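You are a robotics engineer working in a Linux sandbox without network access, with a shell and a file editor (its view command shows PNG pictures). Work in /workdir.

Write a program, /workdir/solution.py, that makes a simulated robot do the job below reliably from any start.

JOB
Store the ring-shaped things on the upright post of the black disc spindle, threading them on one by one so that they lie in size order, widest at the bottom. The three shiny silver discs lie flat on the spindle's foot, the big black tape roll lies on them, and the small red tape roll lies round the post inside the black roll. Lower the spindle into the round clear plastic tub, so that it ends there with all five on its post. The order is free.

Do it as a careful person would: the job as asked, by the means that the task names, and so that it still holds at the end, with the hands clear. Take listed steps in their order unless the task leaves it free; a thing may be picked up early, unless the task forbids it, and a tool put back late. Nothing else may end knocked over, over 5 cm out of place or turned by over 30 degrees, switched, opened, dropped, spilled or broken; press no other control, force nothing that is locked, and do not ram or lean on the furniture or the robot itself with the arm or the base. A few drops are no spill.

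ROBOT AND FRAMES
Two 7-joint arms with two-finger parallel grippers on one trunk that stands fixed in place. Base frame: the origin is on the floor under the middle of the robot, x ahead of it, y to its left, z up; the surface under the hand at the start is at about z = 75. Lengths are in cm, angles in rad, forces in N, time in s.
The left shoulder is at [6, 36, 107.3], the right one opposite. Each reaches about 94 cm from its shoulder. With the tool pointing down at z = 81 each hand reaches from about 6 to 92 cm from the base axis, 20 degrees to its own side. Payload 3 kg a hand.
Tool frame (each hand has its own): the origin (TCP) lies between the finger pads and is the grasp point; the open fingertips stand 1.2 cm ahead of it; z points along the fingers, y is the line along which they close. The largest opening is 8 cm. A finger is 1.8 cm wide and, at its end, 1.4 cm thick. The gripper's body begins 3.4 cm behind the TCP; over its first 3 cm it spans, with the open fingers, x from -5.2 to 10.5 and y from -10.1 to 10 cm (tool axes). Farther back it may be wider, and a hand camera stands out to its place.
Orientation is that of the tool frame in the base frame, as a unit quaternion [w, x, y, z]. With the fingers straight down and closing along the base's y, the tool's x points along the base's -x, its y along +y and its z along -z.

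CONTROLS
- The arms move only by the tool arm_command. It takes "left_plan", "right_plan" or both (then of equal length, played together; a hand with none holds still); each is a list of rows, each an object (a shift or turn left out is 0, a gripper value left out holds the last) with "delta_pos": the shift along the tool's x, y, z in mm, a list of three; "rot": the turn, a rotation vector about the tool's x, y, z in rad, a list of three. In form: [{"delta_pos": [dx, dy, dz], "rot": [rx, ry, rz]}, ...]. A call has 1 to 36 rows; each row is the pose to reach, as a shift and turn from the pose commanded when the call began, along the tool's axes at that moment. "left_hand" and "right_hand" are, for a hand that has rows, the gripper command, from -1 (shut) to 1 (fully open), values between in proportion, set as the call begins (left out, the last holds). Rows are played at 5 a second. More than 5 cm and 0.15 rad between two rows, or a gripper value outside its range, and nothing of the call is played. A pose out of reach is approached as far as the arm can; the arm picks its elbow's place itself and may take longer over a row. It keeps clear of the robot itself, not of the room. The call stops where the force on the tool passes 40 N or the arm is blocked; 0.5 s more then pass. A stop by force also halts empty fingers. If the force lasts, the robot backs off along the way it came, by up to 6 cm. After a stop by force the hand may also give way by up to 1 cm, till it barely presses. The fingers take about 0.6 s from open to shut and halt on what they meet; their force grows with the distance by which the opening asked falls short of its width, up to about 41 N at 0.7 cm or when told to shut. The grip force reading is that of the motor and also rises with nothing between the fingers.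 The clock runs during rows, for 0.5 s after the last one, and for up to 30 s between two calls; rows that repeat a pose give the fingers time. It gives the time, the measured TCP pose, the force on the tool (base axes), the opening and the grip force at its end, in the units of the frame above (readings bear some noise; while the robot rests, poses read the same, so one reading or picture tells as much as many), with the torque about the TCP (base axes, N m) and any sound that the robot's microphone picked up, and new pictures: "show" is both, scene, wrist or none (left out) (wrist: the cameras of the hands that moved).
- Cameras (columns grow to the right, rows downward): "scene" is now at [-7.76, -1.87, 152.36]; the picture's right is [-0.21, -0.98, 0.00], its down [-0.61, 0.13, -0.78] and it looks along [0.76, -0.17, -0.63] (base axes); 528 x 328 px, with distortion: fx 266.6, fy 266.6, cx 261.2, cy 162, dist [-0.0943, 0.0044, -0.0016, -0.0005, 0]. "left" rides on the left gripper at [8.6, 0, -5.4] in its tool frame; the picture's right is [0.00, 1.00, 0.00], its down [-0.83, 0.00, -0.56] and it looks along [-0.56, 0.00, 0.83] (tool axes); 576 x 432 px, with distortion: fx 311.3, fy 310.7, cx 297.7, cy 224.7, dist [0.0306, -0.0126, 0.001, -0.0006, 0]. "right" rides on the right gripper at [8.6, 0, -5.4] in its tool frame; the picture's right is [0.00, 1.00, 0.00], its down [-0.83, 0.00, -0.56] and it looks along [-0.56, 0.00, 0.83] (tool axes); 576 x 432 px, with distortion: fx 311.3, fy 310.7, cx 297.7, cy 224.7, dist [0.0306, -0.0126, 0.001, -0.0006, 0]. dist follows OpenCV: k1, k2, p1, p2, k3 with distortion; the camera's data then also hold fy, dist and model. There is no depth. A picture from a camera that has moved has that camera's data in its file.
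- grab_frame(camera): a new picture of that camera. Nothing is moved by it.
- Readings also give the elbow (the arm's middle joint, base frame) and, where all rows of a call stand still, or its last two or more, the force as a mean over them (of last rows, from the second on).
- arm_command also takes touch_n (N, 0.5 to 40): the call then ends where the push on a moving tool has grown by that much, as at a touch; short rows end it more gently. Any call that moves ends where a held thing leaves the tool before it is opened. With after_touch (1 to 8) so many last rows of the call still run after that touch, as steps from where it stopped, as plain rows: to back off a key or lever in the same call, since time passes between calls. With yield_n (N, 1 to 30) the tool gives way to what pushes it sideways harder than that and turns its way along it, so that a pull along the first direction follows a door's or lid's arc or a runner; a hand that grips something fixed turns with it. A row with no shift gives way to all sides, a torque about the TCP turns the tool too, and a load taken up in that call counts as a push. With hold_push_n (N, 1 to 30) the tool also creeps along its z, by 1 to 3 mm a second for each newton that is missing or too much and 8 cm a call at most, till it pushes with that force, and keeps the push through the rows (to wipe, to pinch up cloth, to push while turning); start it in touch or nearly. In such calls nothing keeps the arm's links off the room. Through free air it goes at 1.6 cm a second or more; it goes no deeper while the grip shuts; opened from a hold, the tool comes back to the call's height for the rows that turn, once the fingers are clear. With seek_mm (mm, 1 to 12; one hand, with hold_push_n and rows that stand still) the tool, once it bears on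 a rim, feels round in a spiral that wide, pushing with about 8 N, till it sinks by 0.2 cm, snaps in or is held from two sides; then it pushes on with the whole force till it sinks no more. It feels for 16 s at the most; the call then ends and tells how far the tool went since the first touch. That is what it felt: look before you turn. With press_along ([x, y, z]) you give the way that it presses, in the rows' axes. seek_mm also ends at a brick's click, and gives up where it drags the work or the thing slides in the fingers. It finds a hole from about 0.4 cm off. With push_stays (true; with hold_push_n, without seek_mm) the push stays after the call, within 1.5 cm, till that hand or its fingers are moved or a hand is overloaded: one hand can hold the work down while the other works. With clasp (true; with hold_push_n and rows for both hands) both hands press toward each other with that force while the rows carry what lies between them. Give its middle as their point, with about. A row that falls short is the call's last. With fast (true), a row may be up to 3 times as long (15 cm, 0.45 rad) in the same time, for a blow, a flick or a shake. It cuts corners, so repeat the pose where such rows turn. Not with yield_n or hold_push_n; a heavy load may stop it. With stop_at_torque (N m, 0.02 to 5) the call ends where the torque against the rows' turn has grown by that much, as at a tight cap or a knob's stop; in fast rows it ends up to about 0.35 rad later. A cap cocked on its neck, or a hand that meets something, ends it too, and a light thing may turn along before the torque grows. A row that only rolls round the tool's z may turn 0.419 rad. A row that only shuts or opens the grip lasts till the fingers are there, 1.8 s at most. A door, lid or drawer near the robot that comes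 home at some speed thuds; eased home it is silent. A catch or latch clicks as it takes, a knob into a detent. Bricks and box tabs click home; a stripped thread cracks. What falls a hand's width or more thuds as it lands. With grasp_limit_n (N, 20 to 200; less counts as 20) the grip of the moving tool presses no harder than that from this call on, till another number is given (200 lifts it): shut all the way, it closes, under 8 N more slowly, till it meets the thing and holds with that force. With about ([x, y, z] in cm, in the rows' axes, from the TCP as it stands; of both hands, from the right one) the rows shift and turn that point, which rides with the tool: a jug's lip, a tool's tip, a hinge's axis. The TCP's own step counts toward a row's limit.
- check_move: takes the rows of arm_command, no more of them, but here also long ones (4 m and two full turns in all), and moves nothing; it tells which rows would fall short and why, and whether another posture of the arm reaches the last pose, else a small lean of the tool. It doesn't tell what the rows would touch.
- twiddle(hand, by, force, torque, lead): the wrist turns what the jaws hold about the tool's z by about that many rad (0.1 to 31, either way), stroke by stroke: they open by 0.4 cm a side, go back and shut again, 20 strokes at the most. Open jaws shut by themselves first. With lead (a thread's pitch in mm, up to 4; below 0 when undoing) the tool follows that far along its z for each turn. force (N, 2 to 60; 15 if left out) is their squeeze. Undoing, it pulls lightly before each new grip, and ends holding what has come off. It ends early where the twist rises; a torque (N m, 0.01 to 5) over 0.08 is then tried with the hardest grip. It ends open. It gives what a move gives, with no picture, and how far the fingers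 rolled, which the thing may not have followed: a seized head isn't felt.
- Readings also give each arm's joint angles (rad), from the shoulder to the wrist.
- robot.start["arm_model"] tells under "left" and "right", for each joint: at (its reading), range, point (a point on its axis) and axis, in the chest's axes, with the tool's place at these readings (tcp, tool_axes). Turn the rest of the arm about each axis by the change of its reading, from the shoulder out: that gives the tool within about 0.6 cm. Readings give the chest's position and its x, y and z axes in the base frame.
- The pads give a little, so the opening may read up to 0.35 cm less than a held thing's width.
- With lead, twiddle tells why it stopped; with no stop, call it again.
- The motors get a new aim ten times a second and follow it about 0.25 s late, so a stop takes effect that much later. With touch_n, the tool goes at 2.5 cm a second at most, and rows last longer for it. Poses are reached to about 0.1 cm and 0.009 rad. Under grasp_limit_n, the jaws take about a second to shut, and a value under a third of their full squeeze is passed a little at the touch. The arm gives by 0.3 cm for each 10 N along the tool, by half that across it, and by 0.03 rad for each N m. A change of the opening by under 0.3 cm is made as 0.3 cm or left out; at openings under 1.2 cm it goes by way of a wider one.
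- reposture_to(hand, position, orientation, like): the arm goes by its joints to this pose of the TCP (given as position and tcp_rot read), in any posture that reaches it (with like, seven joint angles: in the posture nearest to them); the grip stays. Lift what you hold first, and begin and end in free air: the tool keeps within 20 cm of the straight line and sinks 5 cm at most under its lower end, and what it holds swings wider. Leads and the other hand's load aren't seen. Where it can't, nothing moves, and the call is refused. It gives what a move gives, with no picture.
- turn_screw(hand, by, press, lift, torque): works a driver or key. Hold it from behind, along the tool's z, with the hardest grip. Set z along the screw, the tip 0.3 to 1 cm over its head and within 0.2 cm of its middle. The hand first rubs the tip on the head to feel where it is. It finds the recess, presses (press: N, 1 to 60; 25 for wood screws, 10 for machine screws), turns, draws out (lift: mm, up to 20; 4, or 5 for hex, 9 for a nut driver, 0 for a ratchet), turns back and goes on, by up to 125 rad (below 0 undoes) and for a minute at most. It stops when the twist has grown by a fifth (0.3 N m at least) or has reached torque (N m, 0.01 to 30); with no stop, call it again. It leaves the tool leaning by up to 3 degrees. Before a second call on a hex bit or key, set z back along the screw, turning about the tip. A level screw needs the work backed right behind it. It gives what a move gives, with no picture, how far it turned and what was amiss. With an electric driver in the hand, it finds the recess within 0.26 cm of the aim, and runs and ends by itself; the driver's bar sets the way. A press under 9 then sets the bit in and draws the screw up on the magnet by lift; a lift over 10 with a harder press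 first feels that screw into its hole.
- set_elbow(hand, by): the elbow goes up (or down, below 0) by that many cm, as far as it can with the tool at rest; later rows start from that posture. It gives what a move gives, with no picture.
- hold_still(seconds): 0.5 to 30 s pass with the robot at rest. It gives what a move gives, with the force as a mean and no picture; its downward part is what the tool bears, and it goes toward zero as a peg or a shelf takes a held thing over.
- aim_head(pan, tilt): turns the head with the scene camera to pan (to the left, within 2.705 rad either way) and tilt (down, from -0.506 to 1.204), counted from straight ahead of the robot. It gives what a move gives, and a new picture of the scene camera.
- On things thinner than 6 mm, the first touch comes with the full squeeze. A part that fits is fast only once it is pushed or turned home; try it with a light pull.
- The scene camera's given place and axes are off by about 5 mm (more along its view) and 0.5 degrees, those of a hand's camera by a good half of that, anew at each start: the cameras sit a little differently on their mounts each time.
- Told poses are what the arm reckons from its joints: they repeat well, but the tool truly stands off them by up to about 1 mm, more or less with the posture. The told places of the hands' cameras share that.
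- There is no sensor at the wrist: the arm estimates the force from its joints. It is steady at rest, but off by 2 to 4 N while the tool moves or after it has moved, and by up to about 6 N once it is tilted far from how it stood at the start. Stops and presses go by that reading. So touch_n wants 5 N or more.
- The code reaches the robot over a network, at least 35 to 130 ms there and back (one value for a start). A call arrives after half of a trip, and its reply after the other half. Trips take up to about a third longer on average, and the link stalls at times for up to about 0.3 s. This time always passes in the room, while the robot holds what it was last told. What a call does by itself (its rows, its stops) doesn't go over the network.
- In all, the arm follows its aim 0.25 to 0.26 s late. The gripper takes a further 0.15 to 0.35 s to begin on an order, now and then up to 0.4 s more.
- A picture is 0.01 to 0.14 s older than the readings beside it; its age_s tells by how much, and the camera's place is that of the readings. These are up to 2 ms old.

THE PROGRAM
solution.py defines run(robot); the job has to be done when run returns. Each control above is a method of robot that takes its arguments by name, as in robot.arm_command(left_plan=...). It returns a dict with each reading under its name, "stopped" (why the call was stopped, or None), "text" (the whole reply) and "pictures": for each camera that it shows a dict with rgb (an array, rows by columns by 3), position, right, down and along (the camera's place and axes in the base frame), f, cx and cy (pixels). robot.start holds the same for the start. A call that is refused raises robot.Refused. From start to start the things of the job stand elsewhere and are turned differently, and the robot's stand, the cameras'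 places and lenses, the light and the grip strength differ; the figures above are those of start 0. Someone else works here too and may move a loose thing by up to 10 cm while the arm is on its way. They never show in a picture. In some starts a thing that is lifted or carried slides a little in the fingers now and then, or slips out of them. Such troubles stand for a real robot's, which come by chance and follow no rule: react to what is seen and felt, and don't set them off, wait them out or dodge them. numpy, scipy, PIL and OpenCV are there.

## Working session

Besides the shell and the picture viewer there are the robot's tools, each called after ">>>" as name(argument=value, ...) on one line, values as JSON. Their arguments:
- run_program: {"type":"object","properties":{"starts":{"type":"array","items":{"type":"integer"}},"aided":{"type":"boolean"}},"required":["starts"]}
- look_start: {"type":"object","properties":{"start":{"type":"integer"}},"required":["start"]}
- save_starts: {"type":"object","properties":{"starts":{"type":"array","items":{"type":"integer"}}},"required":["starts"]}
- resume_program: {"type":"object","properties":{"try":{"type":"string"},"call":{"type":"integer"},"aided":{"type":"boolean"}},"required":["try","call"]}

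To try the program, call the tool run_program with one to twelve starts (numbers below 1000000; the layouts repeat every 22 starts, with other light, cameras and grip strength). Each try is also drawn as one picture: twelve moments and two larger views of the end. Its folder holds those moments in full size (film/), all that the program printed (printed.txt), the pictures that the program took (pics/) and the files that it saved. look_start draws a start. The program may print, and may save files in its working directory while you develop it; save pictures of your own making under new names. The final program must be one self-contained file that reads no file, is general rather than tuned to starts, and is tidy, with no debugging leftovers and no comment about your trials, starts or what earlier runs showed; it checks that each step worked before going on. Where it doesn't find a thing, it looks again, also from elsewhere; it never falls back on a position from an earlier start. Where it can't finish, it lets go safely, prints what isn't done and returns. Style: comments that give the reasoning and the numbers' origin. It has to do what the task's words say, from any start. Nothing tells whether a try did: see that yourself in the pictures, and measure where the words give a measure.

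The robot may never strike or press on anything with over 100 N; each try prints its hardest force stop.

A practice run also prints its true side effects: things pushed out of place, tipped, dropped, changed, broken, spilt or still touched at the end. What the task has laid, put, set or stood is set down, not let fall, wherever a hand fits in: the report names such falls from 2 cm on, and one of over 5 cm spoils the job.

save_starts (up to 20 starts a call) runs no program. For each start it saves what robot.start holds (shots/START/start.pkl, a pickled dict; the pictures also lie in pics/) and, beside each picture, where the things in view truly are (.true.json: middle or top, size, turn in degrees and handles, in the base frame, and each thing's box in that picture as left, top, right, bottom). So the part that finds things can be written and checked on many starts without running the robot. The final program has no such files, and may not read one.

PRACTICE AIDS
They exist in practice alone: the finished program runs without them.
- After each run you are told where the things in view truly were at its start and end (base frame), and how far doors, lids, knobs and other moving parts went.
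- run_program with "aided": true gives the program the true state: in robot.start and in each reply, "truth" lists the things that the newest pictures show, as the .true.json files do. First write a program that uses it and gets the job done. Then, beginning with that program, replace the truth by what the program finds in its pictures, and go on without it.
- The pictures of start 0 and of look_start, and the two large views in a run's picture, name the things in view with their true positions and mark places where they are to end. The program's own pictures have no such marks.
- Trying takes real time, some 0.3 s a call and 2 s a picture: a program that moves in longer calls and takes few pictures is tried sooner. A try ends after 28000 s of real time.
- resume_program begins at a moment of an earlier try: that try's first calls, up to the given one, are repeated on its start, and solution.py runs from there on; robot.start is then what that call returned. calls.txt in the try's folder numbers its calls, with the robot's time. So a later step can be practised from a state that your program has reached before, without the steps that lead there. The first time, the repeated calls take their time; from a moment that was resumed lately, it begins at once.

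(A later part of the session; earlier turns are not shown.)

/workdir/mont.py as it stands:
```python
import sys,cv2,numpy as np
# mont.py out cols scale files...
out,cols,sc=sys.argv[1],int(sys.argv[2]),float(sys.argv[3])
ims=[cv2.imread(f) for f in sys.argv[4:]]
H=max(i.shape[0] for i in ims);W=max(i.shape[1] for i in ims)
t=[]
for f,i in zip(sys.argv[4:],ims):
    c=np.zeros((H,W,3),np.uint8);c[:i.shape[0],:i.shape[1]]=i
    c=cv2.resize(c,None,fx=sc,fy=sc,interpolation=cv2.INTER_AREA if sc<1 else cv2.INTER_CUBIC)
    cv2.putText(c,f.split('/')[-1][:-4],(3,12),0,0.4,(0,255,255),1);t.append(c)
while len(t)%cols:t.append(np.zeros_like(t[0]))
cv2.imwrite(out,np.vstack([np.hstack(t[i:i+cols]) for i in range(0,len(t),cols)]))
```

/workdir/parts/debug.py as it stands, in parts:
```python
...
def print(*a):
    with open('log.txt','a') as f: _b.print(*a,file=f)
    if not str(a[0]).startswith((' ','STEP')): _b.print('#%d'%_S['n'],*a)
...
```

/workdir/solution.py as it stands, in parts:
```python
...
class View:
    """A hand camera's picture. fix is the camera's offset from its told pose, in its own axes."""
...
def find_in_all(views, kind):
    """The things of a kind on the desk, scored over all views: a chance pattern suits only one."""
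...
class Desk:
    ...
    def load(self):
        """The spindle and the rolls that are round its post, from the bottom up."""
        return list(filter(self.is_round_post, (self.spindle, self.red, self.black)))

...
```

>>> run_program(starts=[212,213,214,215,216,217,218,219,220,221,222,223])

```text
start 212: the program ran to its end; ended at 439 s after 218 calls; force stops 0; side effects: none; picture: runs/035_start212/film.png
truly, at the start (base frame, cm): blank disc middle [54.4, 31.9, 75.1], turned 91.0 degrees; disc spindle middle [67.5, 5.0, 80.5], turned -90.0 degrees; blank disc middle [54.5, 4.0, 75.1], turned -90.0 degrees; blank disc middle [54.5, -12.0, 75.1], turned -90.0 degrees; duct tape middle [67.5, -12.0, 77.4], turned -90.0 degrees; insulating tape middle [66.5, 38.1, 75.9], turned 165.0 degrees; clear disc tub middle [56.0, -31.3, 78.6], turned 82.0 degrees; clock lever middle [80.8, -12.0, 80.0], turned to 3.5 degrees (shut -4.0, open 4.0); clock reset key middle [76.5, -15.0, 76.7], slid to -0.0 (shut 0.0, open 0.2)
truly, at the end (base frame, cm): blank disc middle [56.1, -30.9, 76.3], turned 84.0 degrees; disc spindle middle [56.1, -30.9, 80.9], turned -89.0 degrees; duct tape middle [56.1, -30.9, 78.7], turned -91.0 degrees; insulating tape middle [56.0, -30.9, 77.3], turned 165.0 degrees; clear disc tub middle [56.1, -30.9, 78.6], turned 81.0 degrees
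truly, parts that move: clock lever turns from -4 (shut) to 4 (open) degrees: 3.5 at the start, 3.5 to 3.5 on the way, 3.5 at the end; clock reset key slides from 0 (shut) to 2 (open) mm: -0 at the start, -0 to -0 on the way, -0 at the end; clock start and pause key slides from 0 (shut) to 2 (open) mm: -0 at the start, -0 to -0 on the way, -0 at the end; clock plus one minute key slides from 0 (shut) to 2 (open) mm: -0 at the start, -0 to -0 on the way, -0 at the end; kitchen scale tare button slides from 0 (shut) to 2 (open) mm: -0 at the start, -0 to -0 on the way, -0 at the end; far chessboard half turns from 180 (shut) to 0 (open) degrees: -0 at the start, -0 to -0 on the way, -0 at the end; carton lid turns from 0 (shut) to 150 (open) degrees: -0 at the start, -0 to -0 on the way, -0 at the end
Setback: the spindle is not where it was expected
Done: the spindle is in the tub with all five on its post

start 213: the program ran to its end; ended at 448 s after 232 calls; force stops 0; side effects: none; picture: runs/035_start213/film.png
truly, at the start (base frame, cm): blank disc middle [54.3, 32.5, 75.1], turned 78.0 degrees; disc spindle middle [67.5, 10.0, 80.5], turned -90.0 degrees; blank disc middle [54.5, 9.0, 75.1], turned -90.0 degrees; blank disc middle [54.5, -7.0, 75.1], turned -90.0 degrees; duct tape middle [67.5, -7.0, 77.4], turned -90.0 degrees; insulating tape middle [68.2, 29.9, 75.9], turned -165.0 degrees; clear disc tub middle [61.5, -25.6, 78.6], turned -161.0 degrees; kitchen scale tare button middle [76.9, -32.5, 76.9], slid to -0.0 (shut 0.0, open 0.2)
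truly, at the end (base frame, cm): blank disc middle [61.6, -25.2, 76.3], turned 70.0 degrees; disc spindle middle [61.6, -25.2, 80.9], turned -90.0 degrees; blank disc middle [61.6, -25.2, 76.0], turned -91.0 degrees; blank disc middle [61.6, -25.2, 76.2], turned -90.0 degrees; duct tape middle [61.6, -25.1, 78.7], turned -92.0 degrees; insulating tape middle [61.6, -25.2, 77.3], turned -165.0 degrees; clear disc tub middle [61.5, -25.2, 78.6], turned -162.0 degrees
truly, parts that move: kitchen scale tare button slides from 0 (shut) to 2 (open) mm: -0 at the start, -0 to -0 on the way, -0 at the end; clock start and pause key slides from 0 (shut) to 2 (open) mm: -0 at the start, -0 to -0 on the way, -0 at the end; clock lever turns from -4 (shut) to 4 (open) degrees: 3.5 at the start, 3.5 to 3.5 on the way, 3.5 at the end; clock plus one minute key slides from 0 (shut) to 2 (open) mm: -0 at the start, -0 to -0 on the way, -0 at the end; clock reset key slides from 0 (shut) to 2 (open) mm: -0 at the start, -0 to -0 on the way, -0 at the end; far chessboard half turns from 180 (shut) to 0 (open) degrees: -0 at the start, -0 to -0 on the way, -0 at the end; tester ping key slides from 0 (shut) to 2 (open) mm: -0 at the start, -0 to -0 on the way, -0 at the end
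Setback: stopped in row 6 (right hand): the held thing left the tool; the commanded pose is now the measured one
Done: the spindle is in the tub with all five on its post

start 214: the program ran to its end; ended at 440 s after 218 calls; force stops 0; side effects: none; picture: runs/035_start214/film.png
truly, at the start (base frame, cm): blank disc middle [56.4, 24.1, 75.1], turned 176.0 degrees; disc spindle middle [67.5, 5.0, 80.5], turned -90.0 degrees; blank disc middle [54.5, 4.0, 75.1], turned -90.0 degrees; blank disc middle [52.8, -9.6, 75.1], turned -1.0 degrees; duct tape middle [67.5, -12.0, 77.4], turned -90.0 degrees; insulating tape middle [71.1, 27.2, 75.9], turned -19.0 degrees; clear disc tub middle [54.8, -35.7, 78.6], turned 151.0 degrees; spare white queen middle [77.2, 10.5, 76.5], turned -90.0 degrees; wooden piece tray middle [78.2, 13.5, 75.7], turned -86.0 degrees; spare black queen middle [79.7, 9.7, 76.5], turned -90.0 degrees
truly, at the end (base frame, cm): blank disc middle [54.5, -35.3, 76.3], turned 171.0 degrees; disc spindle middle [54.5, -35.3, 80.9], turned -105.0 degrees; blank disc middle [54.5, -35.3, 76.0], turned -90.0 degrees; duct tape middle [54.5, -35.4, 78.7], turned -89.0 degrees; insulating tape middle [54.6, -35.3, 77.3], turned -18.0 degrees; clear disc tub middle [54.5, -35.3, 78.6], turned 151.0 degrees
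truly, parts that move: clock start and pause key slides from 0 (shut) to 2 (open) mm: -0 at the start, -0 to -0 on the way, -0 at the end; clock lever turns from -4 (shut) to 4 (open) degrees: 3.5 at the start, 3.5 to 3.5 on the way, 3.5 at the end; clock plus one minute key slides from 0 (shut) to 2 (open) mm: -0 at the start, -0 to -0 on the way, -0 at the end; clock reset key slides from 0 (shut) to 2 (open) mm: -0 at the start, -0 to -0 on the way, -0 at the end; kitchen scale tare button slides from 0 (shut) to 2 (open) mm: -0 at the start, -0 to -0 on the way, -0 at the end; far chessboard half turns from 180 (shut) to 0 (open) degrees: -0 at the start, -0 to -0 on the way, -0 at the end; tester clear key slides from 0 (shut) to 2 (open) mm: -0 at the start, -0 to -0 on the way, -0 at the end; tester ping key slides from 0 (shut) to 2 (open) mm: -0 at the start, -0 to -0 on the way, -0 at the end
Setback: the disc is not where it was expected
Done: the spindle is in the tub with all five on its post

start 215: the program ran to its end; ended at 377 s after 198 calls; force stops 0; side effects: none; picture: runs/035_start215/film.png
truly, at the start (base frame, cm): blank disc middle [59.9, 31.7, 75.1], turned 126.0 degrees; disc spindle middle [72.5, 5.0, 80.5], turned -90.0 degrees; blank disc middle [59.5, 4.0, 75.1], turned -90.0 degrees; blank disc middle [59.5, -12.0, 75.1], turned -90.0 degrees; duct tape middle [72.5, -12.0, 77.4], turned -90.0 degrees; insulating tape middle [78.2, 29.6, 75.9], turned -171.0 degrees; clear disc tub middle [69.4, -32.7, 78.6], turned 92.0 degrees; kitchen scale tare button middle [81.9, -37.5, 76.9], slid to -0.0 (shut 0.0, open 0.2); clock reset key middle [81.5, -15.0, 76.7], slid to -0.0 (shut 0.0, open 0.2);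 clock lever middle [85.8, -12.0, 80.0], turned to 3.5 degrees (shut -4.0, open 4.0)
truly, at the end (base frame, cm): blank disc middle [69.3, -32.2, 76.3], turned 119.0 degrees; disc spindle middle [69.4, -32.2, 80.9], turned -90.0 degrees; blank disc middle [69.4, -32.2, 76.0], turned -90.0 degrees; duct tape middle [69.3, -32.2, 78.7], turned -90.0 degrees; insulating tape middle [69.4, -32.1, 77.3], turned -170.0 degrees; clear disc tub middle [69.3, -32.3, 78.6], turned 91.0 degrees
truly, parts that move: kitchen scale tare button slides from 0 (shut) to 2 (open) mm: -0 at the start, -0 to -0 on the way, -0 at the end; clock reset key slides from 0 (shut) to 2 (open) mm: -0 at the start, -0 to -0 on the way, -0 at the end; clock lever turns from -4 (shut) to 4 (open) degrees: 3.5 at the start, 3.5 to 3.5 on the way, 3.5 at the end; clock start and pause key slides from 0 (shut) to 2 (open) mm: -0 at the start, -0 to -0 on the way, -0 at the end; clock plus one minute key slides from 0 (shut) to 2 (open) mm: -0 at the start, -0 to -0 on the way, -0 at the end; far chessboard half turns from 180 (shut) to 0 (open) degrees: -0 at the start, -0 to -0 on the way, -0 at the end; tester clear key slides from 0 (shut) to 2 (open) mm: -0 at the start, -0 to -0 on the way, -0 at the end
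Done: the spindle is in the tub with all five on its post

start 216: the program ran to its end; ended at 391 s after 194 calls; force stops 0; side effects: none; picture: runs/035_start216/film.png
truly, at the start (base frame, cm): blank disc middle [55.6, 29.3, 75.1], turned -179.0 degrees; disc spindle middle [67.5, 10.0, 80.5], turned -90.0 degrees; blank disc middle [53.3, 7.1, 75.1], turned 175.0 degrees; blank disc middle [54.5, -7.0, 75.1], turned -90.0 degrees; duct tape middle [67.5, -7.0, 77.4], turned -90.0 degrees; insulating tape middle [69.5, 50.6, 75.9], turned -98.0 degrees; clear disc tub middle [62.3, -22.6, 78.6], turned -171.0 degrees; kitchen scale tare button middle [76.9, -32.5, 76.9], slid to -0.0 (shut 0.0, open 0.2); clock reset key middle [76.5, -10.0, 76.7], slid to -0.0 (shut 0.0, open 0.2); spare white queen middle [77.2, 15.5, 76.5], turned -90.0 degrees; wooden piece tray middle [78.2, 18.5, 75.7], turned -86.0 degrees; clock plus one minute key middle [76.5, -7.6, 76.7], slid to -0.0 (shut 0.0, open 0.2); clock lever middle [80.8, -7.0, 80.0], turned to 3.5 degrees (shut -4.0, open 4.0); spare black queen middle [79.7, 14.7, 76.5], turned -90.0 degrees; clock start and pause key middle [76.5, -5.2, 76.7], slid to -0.0 (shut 0.0, open 0.2); white rook middle [84.6, 29.6, 77.0], turned -98.0 degrees
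truly, at the end (base frame, cm): blank disc middle [62.3, -22.1, 76.3], turned 173.0 degrees; disc spindle middle [62.2, -22.1, 80.9], turned -90.0 degrees; blank disc middle [62.2, -22.1, 76.0], turned 176.0 degrees; blank disc middle [62.2, -22.1, 76.2], turned -90.0 degrees; duct tape middle [62.4, -22.1, 78.7], turned -90.0 degrees; insulating tape middle [62.3, -22.1, 77.3], turned -98.0 degrees; clear disc tub middle [62.2, -22.2, 78.6], turned -171.0 degrees
truly, parts that move: kitchen scale tare button slides from 0 (shut) to 2 (open) mm: -0 at the start, -0 to -0 on the way, -0 at the end; clock reset key slides from 0 (shut) to 2 (open) mm: -0 at the start, -0 to -0 on the way, -0 at the end; clock plus one minute key slides from 0 (shut) to 2 (open) mm: -0 at the start, -0 to -0 on the way, -0 at the end; clock lever turns from -4 (shut) to 4 (open) degrees: 3.5 at the start, 3.5 to 3.5 on the way, 3.5 at the end; clock start and pause key slides from 0 (shut) to 2 (open) mm: -0 at the start, -0 to -0 on the way, -0 at the end; tester clear key slides from 0 (shut) to 2 (open) mm: -0 at the start, -0 to -0 on the way, -0 at the end; far chessboard half turns from 180 (shut) to 0 (open) degrees: -0 at the start, -0 to -0 on the way, -0 at the end; carton lid turns from 0 (shut) to 150 (open) degrees: -0 at the start, -0 to -0 on the way, -0 at the end
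Done: the spindle is in the tub with all five on its post

start 217: the program ran to its end; ended at 379 s after 198 calls; force stops 0; side effects: none; picture: runs/035_start217/film.png
truly, at the start (base frame, cm): blank disc middle [58.0, 21.9, 75.1], turned 25.0 degrees; disc spindle middle [67.5, 5.0, 80.5], turned -90.0 degrees; blank disc middle [54.5, 4.0, 75.1], turned -90.0 degrees; blank disc middle [54.5, -12.0, 75.1], turned -90.0 degrees; duct tape middle [67.5, -12.0, 77.4], turned -90.0 degrees; insulating tape middle [56.8, 43.3, 75.9], turned -118.0 degrees; clear disc tub middle [56.8, -30.5, 78.6], turned 163.0 degrees; wooden piece tray middle [78.2, 13.5, 75.7], turned -86.0 degrees; spare white queen middle [77.2, 10.5, 76.5], turned -90.0 degrees; white rook middle [84.6, 24.6, 77.0], turned -98.0 degrees; white knight middle [84.6, 26.1, 77.0], turned 4.0 degrees; white bishop middle [84.6, 27.7, 77.1], turned -64.0 degrees; white king middle [84.6, 29.2, 77.3], turned -90.0 degrees; white queen middle [84.6, 30.8, 77.2], turned -78.0 degrees; clock lever middle [80.8, -12.0, 80.0], turned to 3.5 degrees (shut -4.0, open 4.0); white bishop middle [84.6, 32.3, 77.1], turned -61.0 degrees
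truly, at the end (base frame, cm): blank disc middle [56.6, -30.0, 76.3], turned 20.0 degrees; disc spindle middle [56.7, -30.0, 80.9], turned -90.0 degrees; duct tape middle [56.7, -30.0, 78.7], turned -90.0 degrees; insulating tape middle [56.7, -30.0, 77.3], turned -117.0 degrees; clear disc tub middle [56.6, -30.1, 78.6], turned 163.0 degrees
truly, parts that move: clock lever turns from -4 (shut) to 4 (open) degrees: 3.5 at the start, 3.5 to 3.5 on the way, 3.5 at the end; clock start and pause key slides from 0 (shut) to 2 (open) mm: -0 at the start, -0 to -0 on the way, -0 at the end; clock plus one minute key slides from 0 (shut) to 2 (open) mm: -0 at the start, -0 to -0 on the way, -0 at the end; clock reset key slides from 0 (shut) to 2 (open) mm: -0 at the start, -0 to -0 on the way, -0 at the end; kitchen scale tare button slides from 0 (shut) to 2 (open) mm: -0 at the start, -0 to -0 on the way, -0 at the end; far chessboard half turns from 180 (shut) to 0 (open) degrees: -0 at the start, -0 to -0 on the way, -0 at the end; carton lid turns from 0 (shut) to 150 (open) degrees: -0 at the start, -0 to -0 on the way, -0 at the end; tester ping key slides from 0 (shut) to 2 (open) mm: -0 at the start, -0 to -0 on the way, -0 at the end
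Done: the spindle is in the tub with all five on its post

start 218: the program ran to its end; ended at 392 s after 200 calls; force stops 0; side effects: none; picture: runs/035_start218/film.png
truly, at the start (base frame, cm): blank disc middle [48.8, 23.9, 75.1], turned 158.0 degrees; disc spindle middle [62.5, 0.0, 80.5], turned -90.0 degrees; blank disc middle [47.9, -0.8, 75.1], turned -90.0 degrees; blank disc middle [49.5, -17.0, 75.1], turned -90.0 degrees; duct tape middle [62.5, -17.0, 77.4], turned -90.0 degrees; insulating tape middle [64.1, 35.3, 75.9], turned -61.0 degrees; clear disc tub middle [57.4, -33.5, 78.6], turned 129.0 degrees; white rook middle [79.6, 19.6, 77.0], turned -98.0 degrees; wooden piece tray middle [73.2, 8.5, 75.7], turned -86.0 degrees; spare white queen middle [72.2, 5.5, 76.5], turned -90.0 degrees; white knight middle [79.6, 21.1, 77.0], turned 4.0 degrees; white bishop middle [79.6, 22.7, 77.1], turned -64.0 degrees; white king middle [79.6, 24.2, 77.3], turned -90.0 degrees; white queen middle [79.6, 25.8, 77.2], turned -78.0 degrees; white pawn middle [81.1, 19.6, 76.8], turned -62.0 degrees; white pawn middle [81.2, 21.2, 76.8], turned -74.0 degrees
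truly, at the end (base frame, cm): blank disc middle [57.3, -33.0, 76.3], turned 151.0 degrees; disc spindle middle [57.3, -33.0, 80.9], turned -90.0 degrees; duct tape middle [57.4, -33.0, 78.7], turned -91.0 degrees; insulating tape middle [57.3, -33.0, 77.3], turned -61.0 degrees; clear disc tub middle [57.3, -33.1, 78.6], turned 129.0 degrees; kitchen scale tare button middle [71.9, -42.5, 76.9], slid to -0.0 (shut 0.0, open 0.2)
truly, parts that move: kitchen scale tare button slides from 0 (shut) to 2 (open) mm: -0 at the start, -0 to -0 on the way, -0 at the end; clock lever turns from -4 (shut) to 4 (open) degrees: 3.5 at the start, 3.5 to 3.5 on the way, 3.5 at the end; clock start and pause key slides from 0 (shut) to 2 (open) mm: -0 at the start, -0 to -0 on the way, -0 at the end; clock plus one minute key slides from 0 (shut) to 2 (open) mm: -0 at the start, -0 to -0 on the way, -0 at the end; clock reset key slides from 0 (shut) to 2 (open) mm: -0 at the start, -0 to -0 on the way, -0 at the end; far chessboard half turns from 180 (shut) to 0 (open) degrees: -0 at the start, -0 to -0 on the way, -0 at the end; carton lid turns from 0 (shut) to 150 (open) degrees: -0 at the start, -0 to -0 on the way, -0 at the end; tester ping key slides from 0 (shut) to 2 (open) mm: -0 at the start, -0 to -0 on the way, -0 at the end
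Done: the spindle is in the tub with all five on its post

start 219: the program ran to its end; ended at 391 s after 200 calls; force stops 0; side effects: none; picture: runs/035_start219/film.png
truly, at the start (base frame, cm): blank disc middle [48.6, 27.4, 75.1], turned -4.0 degrees; disc spindle middle [62.5, 5.0, 80.5], turned -90.0 degrees; blank disc middle [48.4, 2.1, 75.1], turned 176.0 degrees; blank disc middle [49.5, -12.0, 75.1], turned -90.0 degrees; duct tape middle [62.5, -12.0, 77.4], turned -90.0 degrees; insulating tape middle [67.4, 30.7, 75.9], turned -106.0 degrees; clear disc tub middle [50.0, -32.5, 78.6], turned 73.0 degrees; wooden piece tray middle [73.2, 13.5, 75.7], turned -86.0 degrees; white rook middle [79.6, 24.6, 77.0], turned -98.0 degrees; white knight middle [79.6, 26.1, 77.0], turned 4.0 degrees; white king middle [79.6, 29.2, 77.3], turned -90.0 degrees; white bishop middle [79.6, 27.7, 77.1], turned -64.0 degrees; spare white queen middle [72.2, 10.5, 76.5], turned -90.0 degrees; white queen middle [79.6, 30.8, 77.2], turned -78.0 degrees; white bishop middle [79.6, 32.3, 77.1], turned -61.0 degrees; white knight middle [79.5, 33.8, 77.0], turned 14.0 degrees
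truly, at the end (base frame, cm): blank disc middle [49.9, -32.1, 76.3], turned -12.0 degrees; disc spindle middle [49.9, -32.1, 80.9], turned -90.0 degrees; duct tape middle [50.1, -32.2, 78.7], turned -91.0 degrees; insulating tape middle [50.1, -32.0, 77.3], turned -105.0 degrees; clear disc tub middle [50.0, -32.1, 78.6], turned 73.0 degrees; kitchen scale tare button middle [71.9, -37.5, 76.9], slid to -0.0 (shut 0.0, open 0.2)
truly, parts that move: clock start and pause key slides from 0 (shut) to 2 (open) mm: -0 at the start, -0 to -0 on the way, -0 at the end; kitchen scale tare button slides from 0 (shut) to 2 (open) mm: -0 at the start, -0 to -0 on the way, -0 at the end; clock lever turns from -4 (shut) to 4 (open) degrees: 3.5 at the start, 3.5 to 3.5 on the way, 3.5 at the end; clock plus one minute key slides from 0 (shut) to 2 (open) mm: -0 at the start, -0 to -0 on the way, -0 at the end; clock reset key slides from 0 (shut) to 2 (open) mm: -0 at the start, -0 to -0 on the way, -0 at the end; tester clear key slides from 0 (shut) to 2 (open) mm: -0 at the start, -0 to -0 on the way, -0 at the end; far chessboard half turns from 180 (shut) to 0 (open) degrees: -0 at the start, -0 to -0 on the way, -0 at the end
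Done: the spindle is in the tub with all five on its post

start 220: the program ran to its end; ended at 396 s after 204 calls; force stops 0; side effects: none; picture: runs/035_start220/film.png
truly, at the start (base frame, cm): blank disc middle [54.2, 30.2, 75.1], turned 117.0 degrees; disc spindle middle [67.5, 10.0, 80.5], turned -90.0 degrees; blank disc middle [54.5, 9.0, 75.1], turned -90.0 degrees; blank disc middle [54.5, -7.0, 75.1], turned -90.0 degrees; duct tape middle [67.5, -7.0, 77.4], turned -90.0 degrees; insulating tape middle [70.3, 37.4, 75.9], turned -172.0 degrees; clear disc tub middle [60.8, -29.2, 78.6], turned -142.0 degrees; kitchen scale tare button middle [76.9, -32.5, 76.9], slid to -0.0 (shut 0.0, open 0.2); spare white queen middle [77.2, 15.5, 76.5], turned -90.0 degrees; wooden piece tray middle [78.2, 18.5, 75.7], turned -86.0 degrees
truly, at the end (base frame, cm): blank disc middle [60.6, -28.9, 76.3], turned 108.0 degrees; disc spindle middle [60.7, -28.9, 80.9], turned -90.0 degrees; blank disc middle [60.7, -28.9, 76.0], turned -91.0 degrees; duct tape middle [60.7, -29.0, 78.7], turned -89.0 degrees; insulating tape middle [60.7, -28.8, 77.3], turned -172.0 degrees; clear disc tub middle [60.6, -28.8, 78.6], turned -142.0 degrees
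truly, parts that move: kitchen scale tare button slides from 0 (shut) to 2 (open) mm: -0 at the start, -0 to -0 on the way, -0 at the end; clock start and pause key slides from 0 (shut) to 2 (open) mm: -0 at the start, -0 to -0 on the way, -0 at the end; clock lever turns from -4 (shut) to 4 (open) degrees: 3.5 at the start, 3.5 to 3.5 on the way, 3.5 at the end; clock plus one minute key slides from 0 (shut) to 2 (open) mm: -0 at the start, -0 to -0 on the way, -0 at the end; clock reset key slides from 0 (shut) to 2 (open) mm: -0 at the start, -0 to -0 on the way, -0 at the end; far chessboard half turns from 180 (shut) to 0 (open) degrees: -0 at the start, -0 to -0 on the way, -0 at the end; carton lid turns from 0 (shut) to 150 (open) degrees: -0 at the start, -0 to -0 on the way, -0 at the end; tester clear key slides from 0 (shut) to 2 (open) mm: -0 at the start, -0 to -0 on the way, -0 at the end
Done: the spindle is in the tub with all five on its post

start 221: the program ran to its end; ended at 421 s after 219 calls; force stops 0; side effects: none; picture: runs/035_start221/film.png
truly, at the start (base frame, cm): blank disc middle [50.6, 29.0, 75.1], turned 90.0 degrees; disc spindle middle [62.5, 10.0, 80.5], turned -90.0 degrees; blank disc middle [49.5, 9.0, 75.1], turned -90.0 degrees; blank disc middle [49.5, -7.0, 75.1], turned -90.0 degrees; duct tape middle [62.5, -7.0, 77.4], turned -90.0 degrees; insulating tape middle [64.9, 52.0, 75.9], turned -63.0 degrees; clear disc tub middle [50.8, -25.8, 78.6], turned 101.0 degrees; spare white queen middle [72.2, 15.5, 76.5], turned -90.0 degrees; kitchen scale tare button middle [71.9, -32.5, 76.9], slid to -0.0 (shut 0.0, open 0.2); wooden piece tray middle [73.2, 18.5, 75.7], turned -86.0 degrees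; spare black queen middle [74.7, 14.7, 76.5], turned -90.0 degrees; clock lever middle [75.8, -7.0, 80.0], turned to 3.5 degrees (shut -4.0, open 4.0); white rook middle [79.6, 29.6, 77.0], turned -98.0 degrees; white knight middle [79.6, 31.1, 77.0], turned 4.0 degrees; clock reset key middle [71.5, -10.0, 76.7], slid to -0.0 (shut 0.0, open 0.2); white bishop middle [79.6, 32.7, 77.1], turned -64.0 degrees
truly, at the end (base frame, cm): blank disc middle [50.6, -25.3, 76.3], turned 83.0 degrees; disc spindle middle [50.7, -25.3, 80.9], turned -90.0 degrees; blank disc middle [50.7, -25.3, 76.2], turned -89.0 degrees; duct tape middle [50.5, -25.3, 78.7], turned -91.0 degrees; insulating tape middle [50.7, -25.3, 77.3], turned -62.0 degrees; clear disc tub middle [50.6, -25.3, 78.6], turned 102.0 degrees; kitchen scale tare button middle [71.9, -32.5, 76.9], slid to -0.0 (shut 0.0, open 0.2)
truly, parts that move: kitchen scale tare button slides from 0 (shut) to 2 (open) mm: -0 at the start, -0 to -0 on the way, -0 at the end; clock lever turns from -4 (shut) to 4 (open) degrees: 3.5 at the start, 3.5 to 3.5 on the way, 3.5 at the end; clock reset key slides from 0 (shut) to 2 (open) mm: -0 at the start, -0 to -0 on the way, -0 at the end; clock start and pause key slides from 0 (shut) to 2 (open) mm: -0 at the start, -0 to -0 on the way, -0 at the end; clock plus one minute key slides from 0 (shut) to 2 (open) mm: -0 at the start, -0 to -0 on the way, -0 at the end; tester clear key slides from 0 (shut) to 2 (open) mm: -0 at the start, -0 to -0 on the way, -0 at the end; tester ping key slides from 0 (shut) to 2 (open) mm: -0 at the start, -0 to -0 on the way, -0 at the end; far chessboard half turns from 180 (shut) to 0 (open) degrees: -0 at the start, -0 to -0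 on the way, -0 at the end
Setback: the pressed disc is not where it was expected
Done: the spindle is in the tub with all five on its post

start 222: the program ran to its end; ended at 390 s after 202 calls; force stops 0; side effects: none; picture: runs/035_start222/film.png
truly, at the start (base frame, cm): blank disc middle [59.0, 25.7, 75.1], turned 155.0 degrees; disc spindle middle [72.5, 5.0, 80.5], turned -90.0 degrees; blank disc middle [59.5, 4.0, 75.1], turned -90.0 degrees; blank disc middle [57.5, -9.5, 75.1], turned 87.0 degrees; duct tape middle [71.0, -20.4, 77.4], turned -74.0 degrees; insulating tape middle [78.3, 43.1, 75.9], turned 168.0 degrees; clear disc tub middle [59.2, -37.7, 78.6], turned 162.0 degrees; clock reset key middle [81.5, -15.0, 76.7], slid to -0.0 (shut 0.0, open 0.2); clock plus one minute key middle [81.5, -12.6, 76.7], slid to -0.0 (shut 0.0, open 0.2); clock lever middle [85.8, -12.0, 80.0], turned to 3.5 degrees (shut -4.0, open 4.0); clock start and pause key middle [81.5, -10.2, 76.7], slid to -0.0 (shut 0.0, open 0.2); white king middle [89.6, 29.2, 77.3], turned -90.0 degrees; white queen middle [89.6, 30.8, 77.2], turned -78.0 degrees; white knight middle [89.6, 26.1, 77.0], turned 4.0 degrees; white rook middle [89.6, 24.6, 77.0], turned -98.0 degrees; white bishop middle [89.6, 27.7, 77.1], turned -64.0 degrees
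truly, at the end (base frame, cm): blank disc middle [59.2, -37.3, 76.3], turned 147.0 degrees; disc spindle middle [59.2, -37.3, 80.9], turned -90.0 degrees; blank disc middle [59.2, -37.3, 76.2], turned 87.0 degrees; duct tape middle [59.2, -37.2, 78.7], turned -74.0 degrees; insulating tape middle [59.2, -37.2, 77.3], turned 168.0 degrees; clear disc tub middle [59.2, -37.3, 78.6], turned 162.0 degrees
truly, parts that move: clock reset key slides from 0 (shut) to 2 (open) mm: -0 at the start, -0 to -0 on the way, -0 at the end; clock plus one minute key slides from 0 (shut) to 2 (open) mm: -0 at the start, -0 to -0 on the way, -0 at the end; clock lever turns from -4 (shut) to 4 (open) degrees: 3.5 at the start, 3.5 to 3.5 on the way, 3.5 at the end; clock start and pause key slides from 0 (shut) to 2 (open) mm: -0 at the start, -0 to -0 on the way, -0 at the end; kitchen scale tare button slides from 0 (shut) to 2 (open) mm: -0 at the start, -0 to -0 on the way, -0 at the end; far chessboard half turns from 180 (shut) to 0 (open) degrees: -0 at the start, -0 to -0 on the way, -0 at the end; carton lid turns from 0 (shut) to 150 (open) degrees: -0 at the start, -0 to -0 on the way, -0 at the end; tester clear key slides from 0 (shut) to 2 (open) mm: -0 at the start, -0 to -0 on the way, -0 at the end
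Done: the spindle is in the tub with all five on its post

start 223: the program ran to its end; ended at 449 s after 227 calls; force stops 0; side effects: none; picture: runs/035_start223/film.png
truly, at the start (base frame, cm): blank disc middle [58.8, 26.3, 75.1], turned 76.0 degrees; disc spindle middle [67.5, 0.0, 80.5], turned -90.0 degrees; blank disc middle [54.5, -1.0, 75.1], turned -90.0 degrees; blank disc middle [53.2, -15.2, 75.1], turned 12.0 degrees; duct tape middle [68.6, -18.4, 77.4], turned 179.0 degrees; insulating tape middle [62.5, 39.3, 75.9], turned 22.0 degrees; clear disc tub middle [54.9, -35.9, 78.6], turned -163.0 degrees
truly, at the end (base frame, cm): blank disc middle [54.9, -35.6, 76.3], turned 69.0 degrees; disc spindle middle [54.9, -35.6, 80.9], turned -90.0 degrees; duct tape middle [54.9, -35.5, 78.7], turned 174.0 degrees; insulating tape middle [55.0, -35.6, 77.3], turned 29.0 degrees; clear disc tub middle [54.9, -35.6, 78.6], turned -163.0 degrees
truly, parts that move: clock lever turns from -4 (shut) to 4 (open) degrees: 3.5 at the start, 3.5 to 3.5 on the way, 3.5 at the end; tester ping key slides from 0 (shut) to 2 (open) mm: -0 at the start, -0 to -0 on the way, -0 at the end; tester clear key slides from 0 (shut) to 2 (open) mm: -0 at the start, -0 to -0 on the way, -0 at the end; kitchen scale tare button slides from 0 (shut) to 2 (open) mm: -0 at the start, -0 to -0 on the way, -0 at the end; clock start and pause key slides from 0 (shut) to 2 (open) mm: -0 at the start, -0 to -0 on the way, -0 at the end; clock plus one minute key slides from 0 (shut) to 2 (open) mm: -0 at the start, -0 to -0 on the way, -0 at the end; clock reset key slides from 0 (shut) to 2 (open) mm: -0 at the start, -0 to -0 on the way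, -0 at the end; far chessboard half turns from 180 (shut) to 0 (open) degrees: -0 at the start, -0 to -0 on the way, -0 at the end
Setback: stopped in row 11 (left hand): the held thing left the tool; the commanded pose is now the measured one
Done: the spindle is in the tub with all five on its post
```

```bash
cd /workdir && cat my/last.py && python my/last.py runs/035_start212 runs/035_start213 runs/035_start214 runs/035_start221 runs/035_start223 2>&1 | tail; ls runs/035_start212 runs/035_start212/film
```

```text
# pictures taken right before each repeated survey
import sys,glob,json,numpy as np,subprocess
out=[]
for d in sys.argv[1:]:
    fs=sorted([f for f in glob.glob(f'/workdir/runs/{d}/pics/*.png') if '/000_' not in f],key=lambda f:int(f.split('/')[-1].split('_')[0]))
    P=[np.array(json.load(open(f[:-4]+'.json'))['along']) for f in fs]
    for i in range(8,len(fs)-4):
        if all(np.linalg.norm(P[i+k]-P[k])<.03 for k in range(4)) and 'left' in fs[i]: out+=[fs[i-1]]; print(d,fs[i-1][-16:])
subprocess.run(['python','/workdir/mont.py','/workdir/my/a.png','3','0.66']+out)
Traceback (most recent call last):
  File "/workdir/mont.py", line 5, in <module>
    H=max(i.shape[0] for i in ims);W=max(i.shape[1] for i in ims)
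ValueError: max() iterable argument is empty
runs/035_start212:
calls.txt
film
film.png
pics
printed.txt
solution.py

runs/035_start212/film:
00_0s.png
01_19s.png
02_69s.png
03_90s.png
04_108s.png
05_130s.png
06_190s.png
07_223s.png
08_263s.png
09_310s.png
10_388s.png
11_439s.png
```

View /workdir/runs/035_start223/film.png

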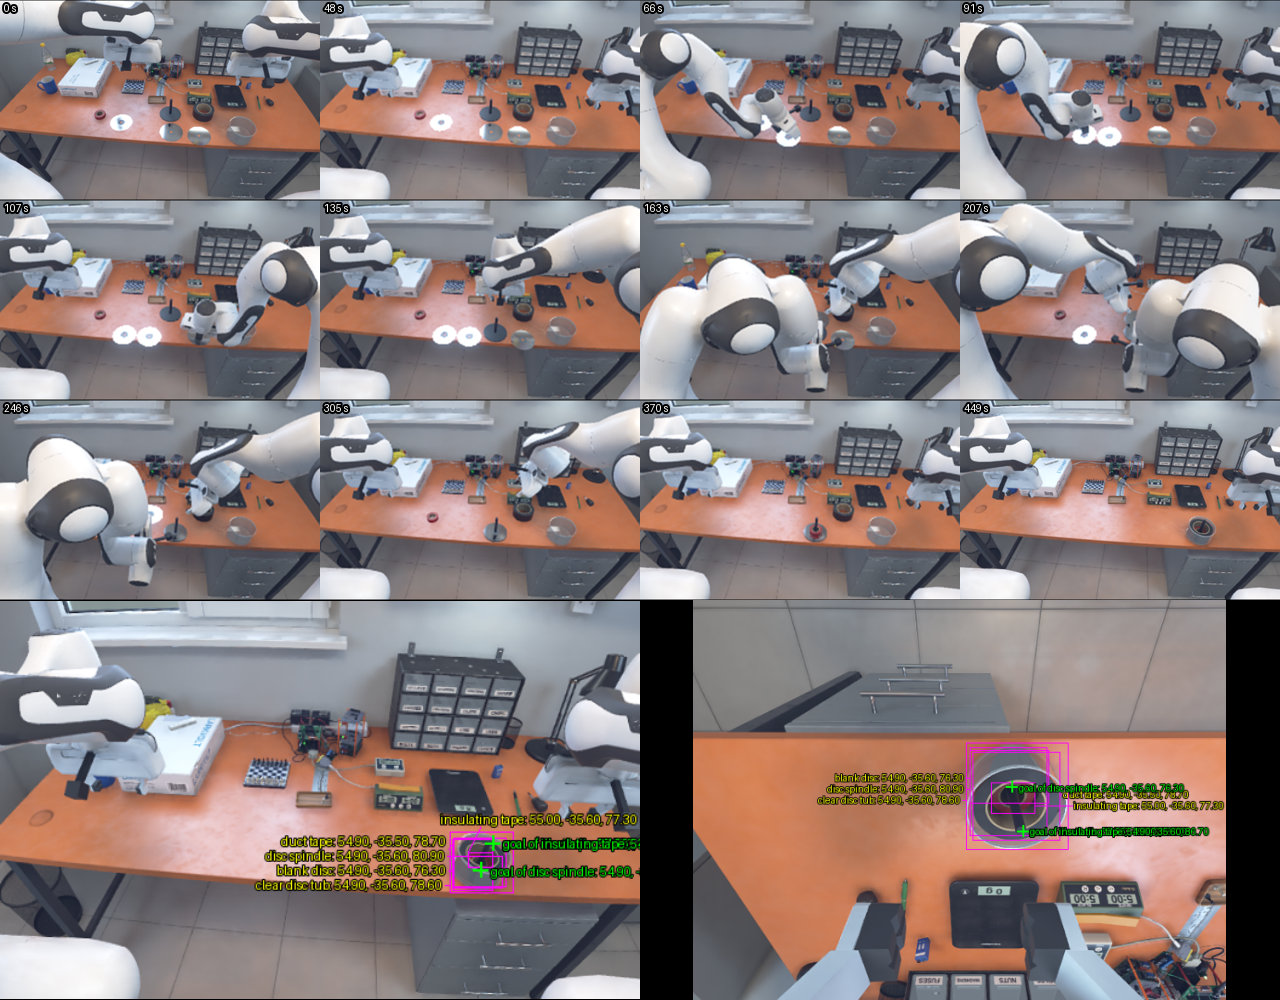

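```bash
cd /workdir && python my/last.py 035_start212 035_start213 035_start214 035_start221 035_start223 2>&1 | tail; for s in 213 223; do echo == $s; grep -n -i -B3 -A2 -E "left the tool|thud" runs/035_start$s/calls.txt | cut -c1-260; done; head -3 runs/035_start213/calls.txt | cut -c1-300
```

```text
035_start212 ics/071_left.png
035_start213 cs/219_right.png
035_start214 ics/058_left.png
035_start221 cs/030_right.png
035_start223 ics/181_left.png
== 213
== 223
1 2.1 s reposture_to
2 4.5 s reposture_to
3 4.6 s grab_frame
```

View /workdir/my/a.png

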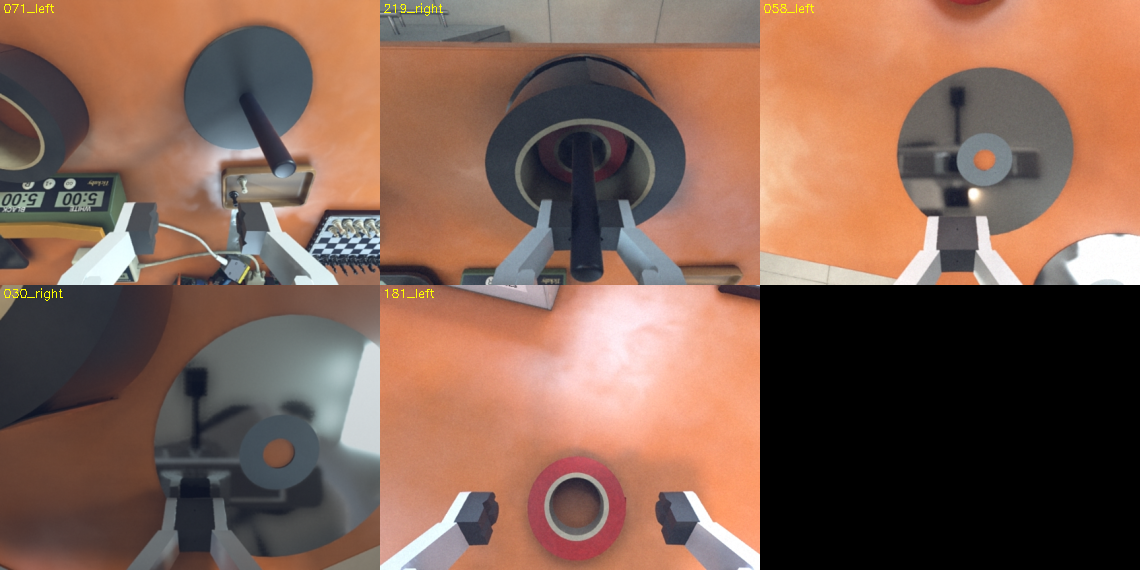

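```bash
cd /workdir && cat > my/off.py <<'E'
import sys,glob,json,numpy as np
from PIL import Image
sys.path.insert(0,'/workdir')
import solution as S
def view(f):
    j=json.load(open(f[:-4]+'.json')); j['rgb']=np.array(Image.open(f).convert('RGB')); return S.View(j,np.zeros(6),8.0)
for s,kind,after in ((212,'spindle',71),(214,'disc',58),(221,'disc',30),(223,'red',181),(213,'black',219)):
    fs=sorted([f for f in glob.glob(f'/workdir/runs/035_start{s}/pics/*.png') if '/000_' not in f],key=lambda f:int(f.split('/')[-1].split('_')[0]))
    later=[f for f in fs if int(f.split('/')[-1].split('_')[0])>after][:8]
    print(s,kind,'first',[x.place[:2].round(1).tolist() for x in S.find_in_all([view(f) for f in fs[:8]],kind)][:3],'after',[x.place[:2].round(1).tolist() for x in S.find_in_all([view(f) for f in later],kind)][:3])
E
python my/off.py
python mont.py my/a.png 4 0.6 $(for s in $(seq 212 223); do ls runs/035_start$s/film/11_*; done)
python mont.py my/b.png 4 0.55 $(for s in $(seq 212 223); do ls runs/035_start$s/pics/*.png | sort -t/ -k4 -n | tail -1; done)
md5sum solution.py runs/035_start223/solution.py
```

```text
212 spindle first [[67.1, 4.9]] after [[65.9, 10.6]]
214 disc first [[54.8, 3.8], [53.0, -9.3], [56.4, 24.3]] after [[61.6, 22.1], [50.8, 10.0], [51.1, -16.6]]
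221 disc first [[49.4, -7.3], [49.3, 9.2], [50.4, 29.3]] after [[50.5, -12.4], [49.3, 9.1], [50.4, 29.2]]
223 red first [[62.3, 39.3]] after [[61.0, 31.8]]
213 black first [[67.6, -7.4]] after [[54.5, 2.4]]
80b22e07e523af064180d867a5d6e2f7  solution.py
80b22e07e523af064180d867a5d6e2f7  runs/035_start223/solution.py
```

View /workdir/my/a.png

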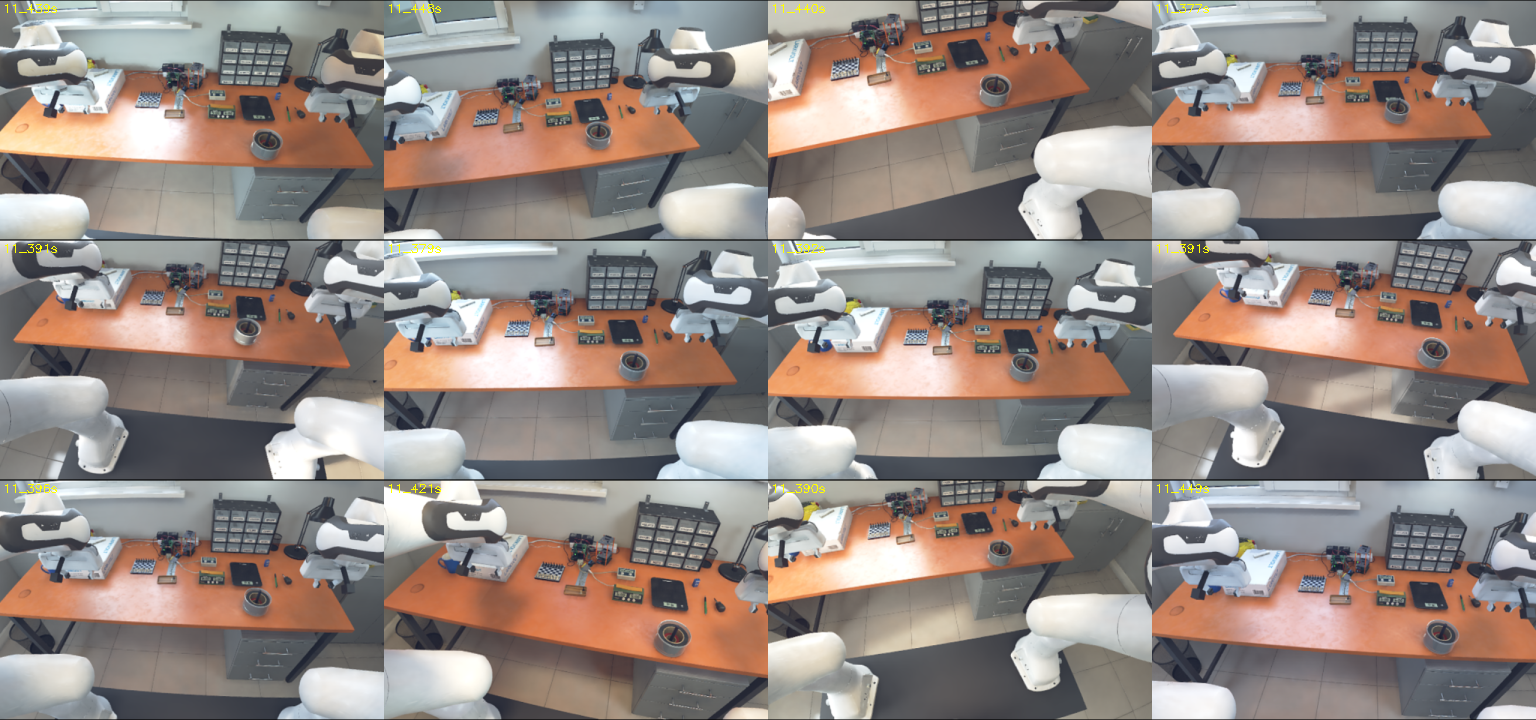

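View /workdir/my/b.png

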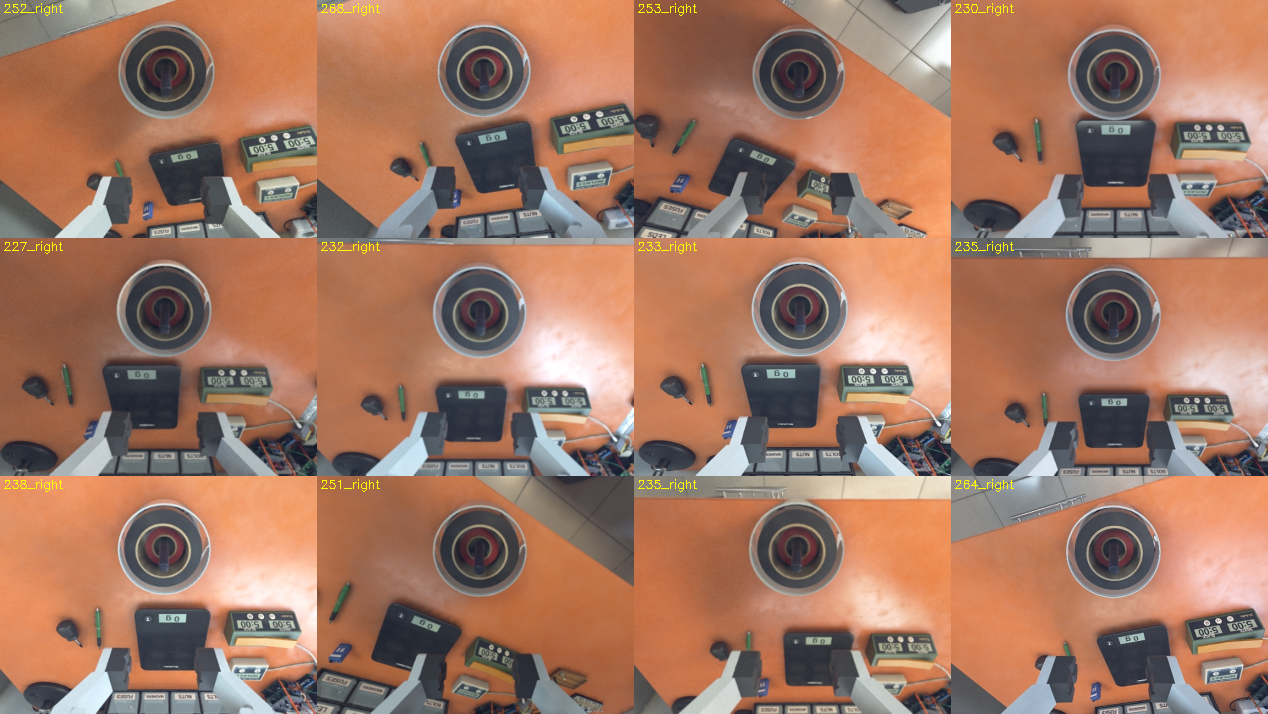

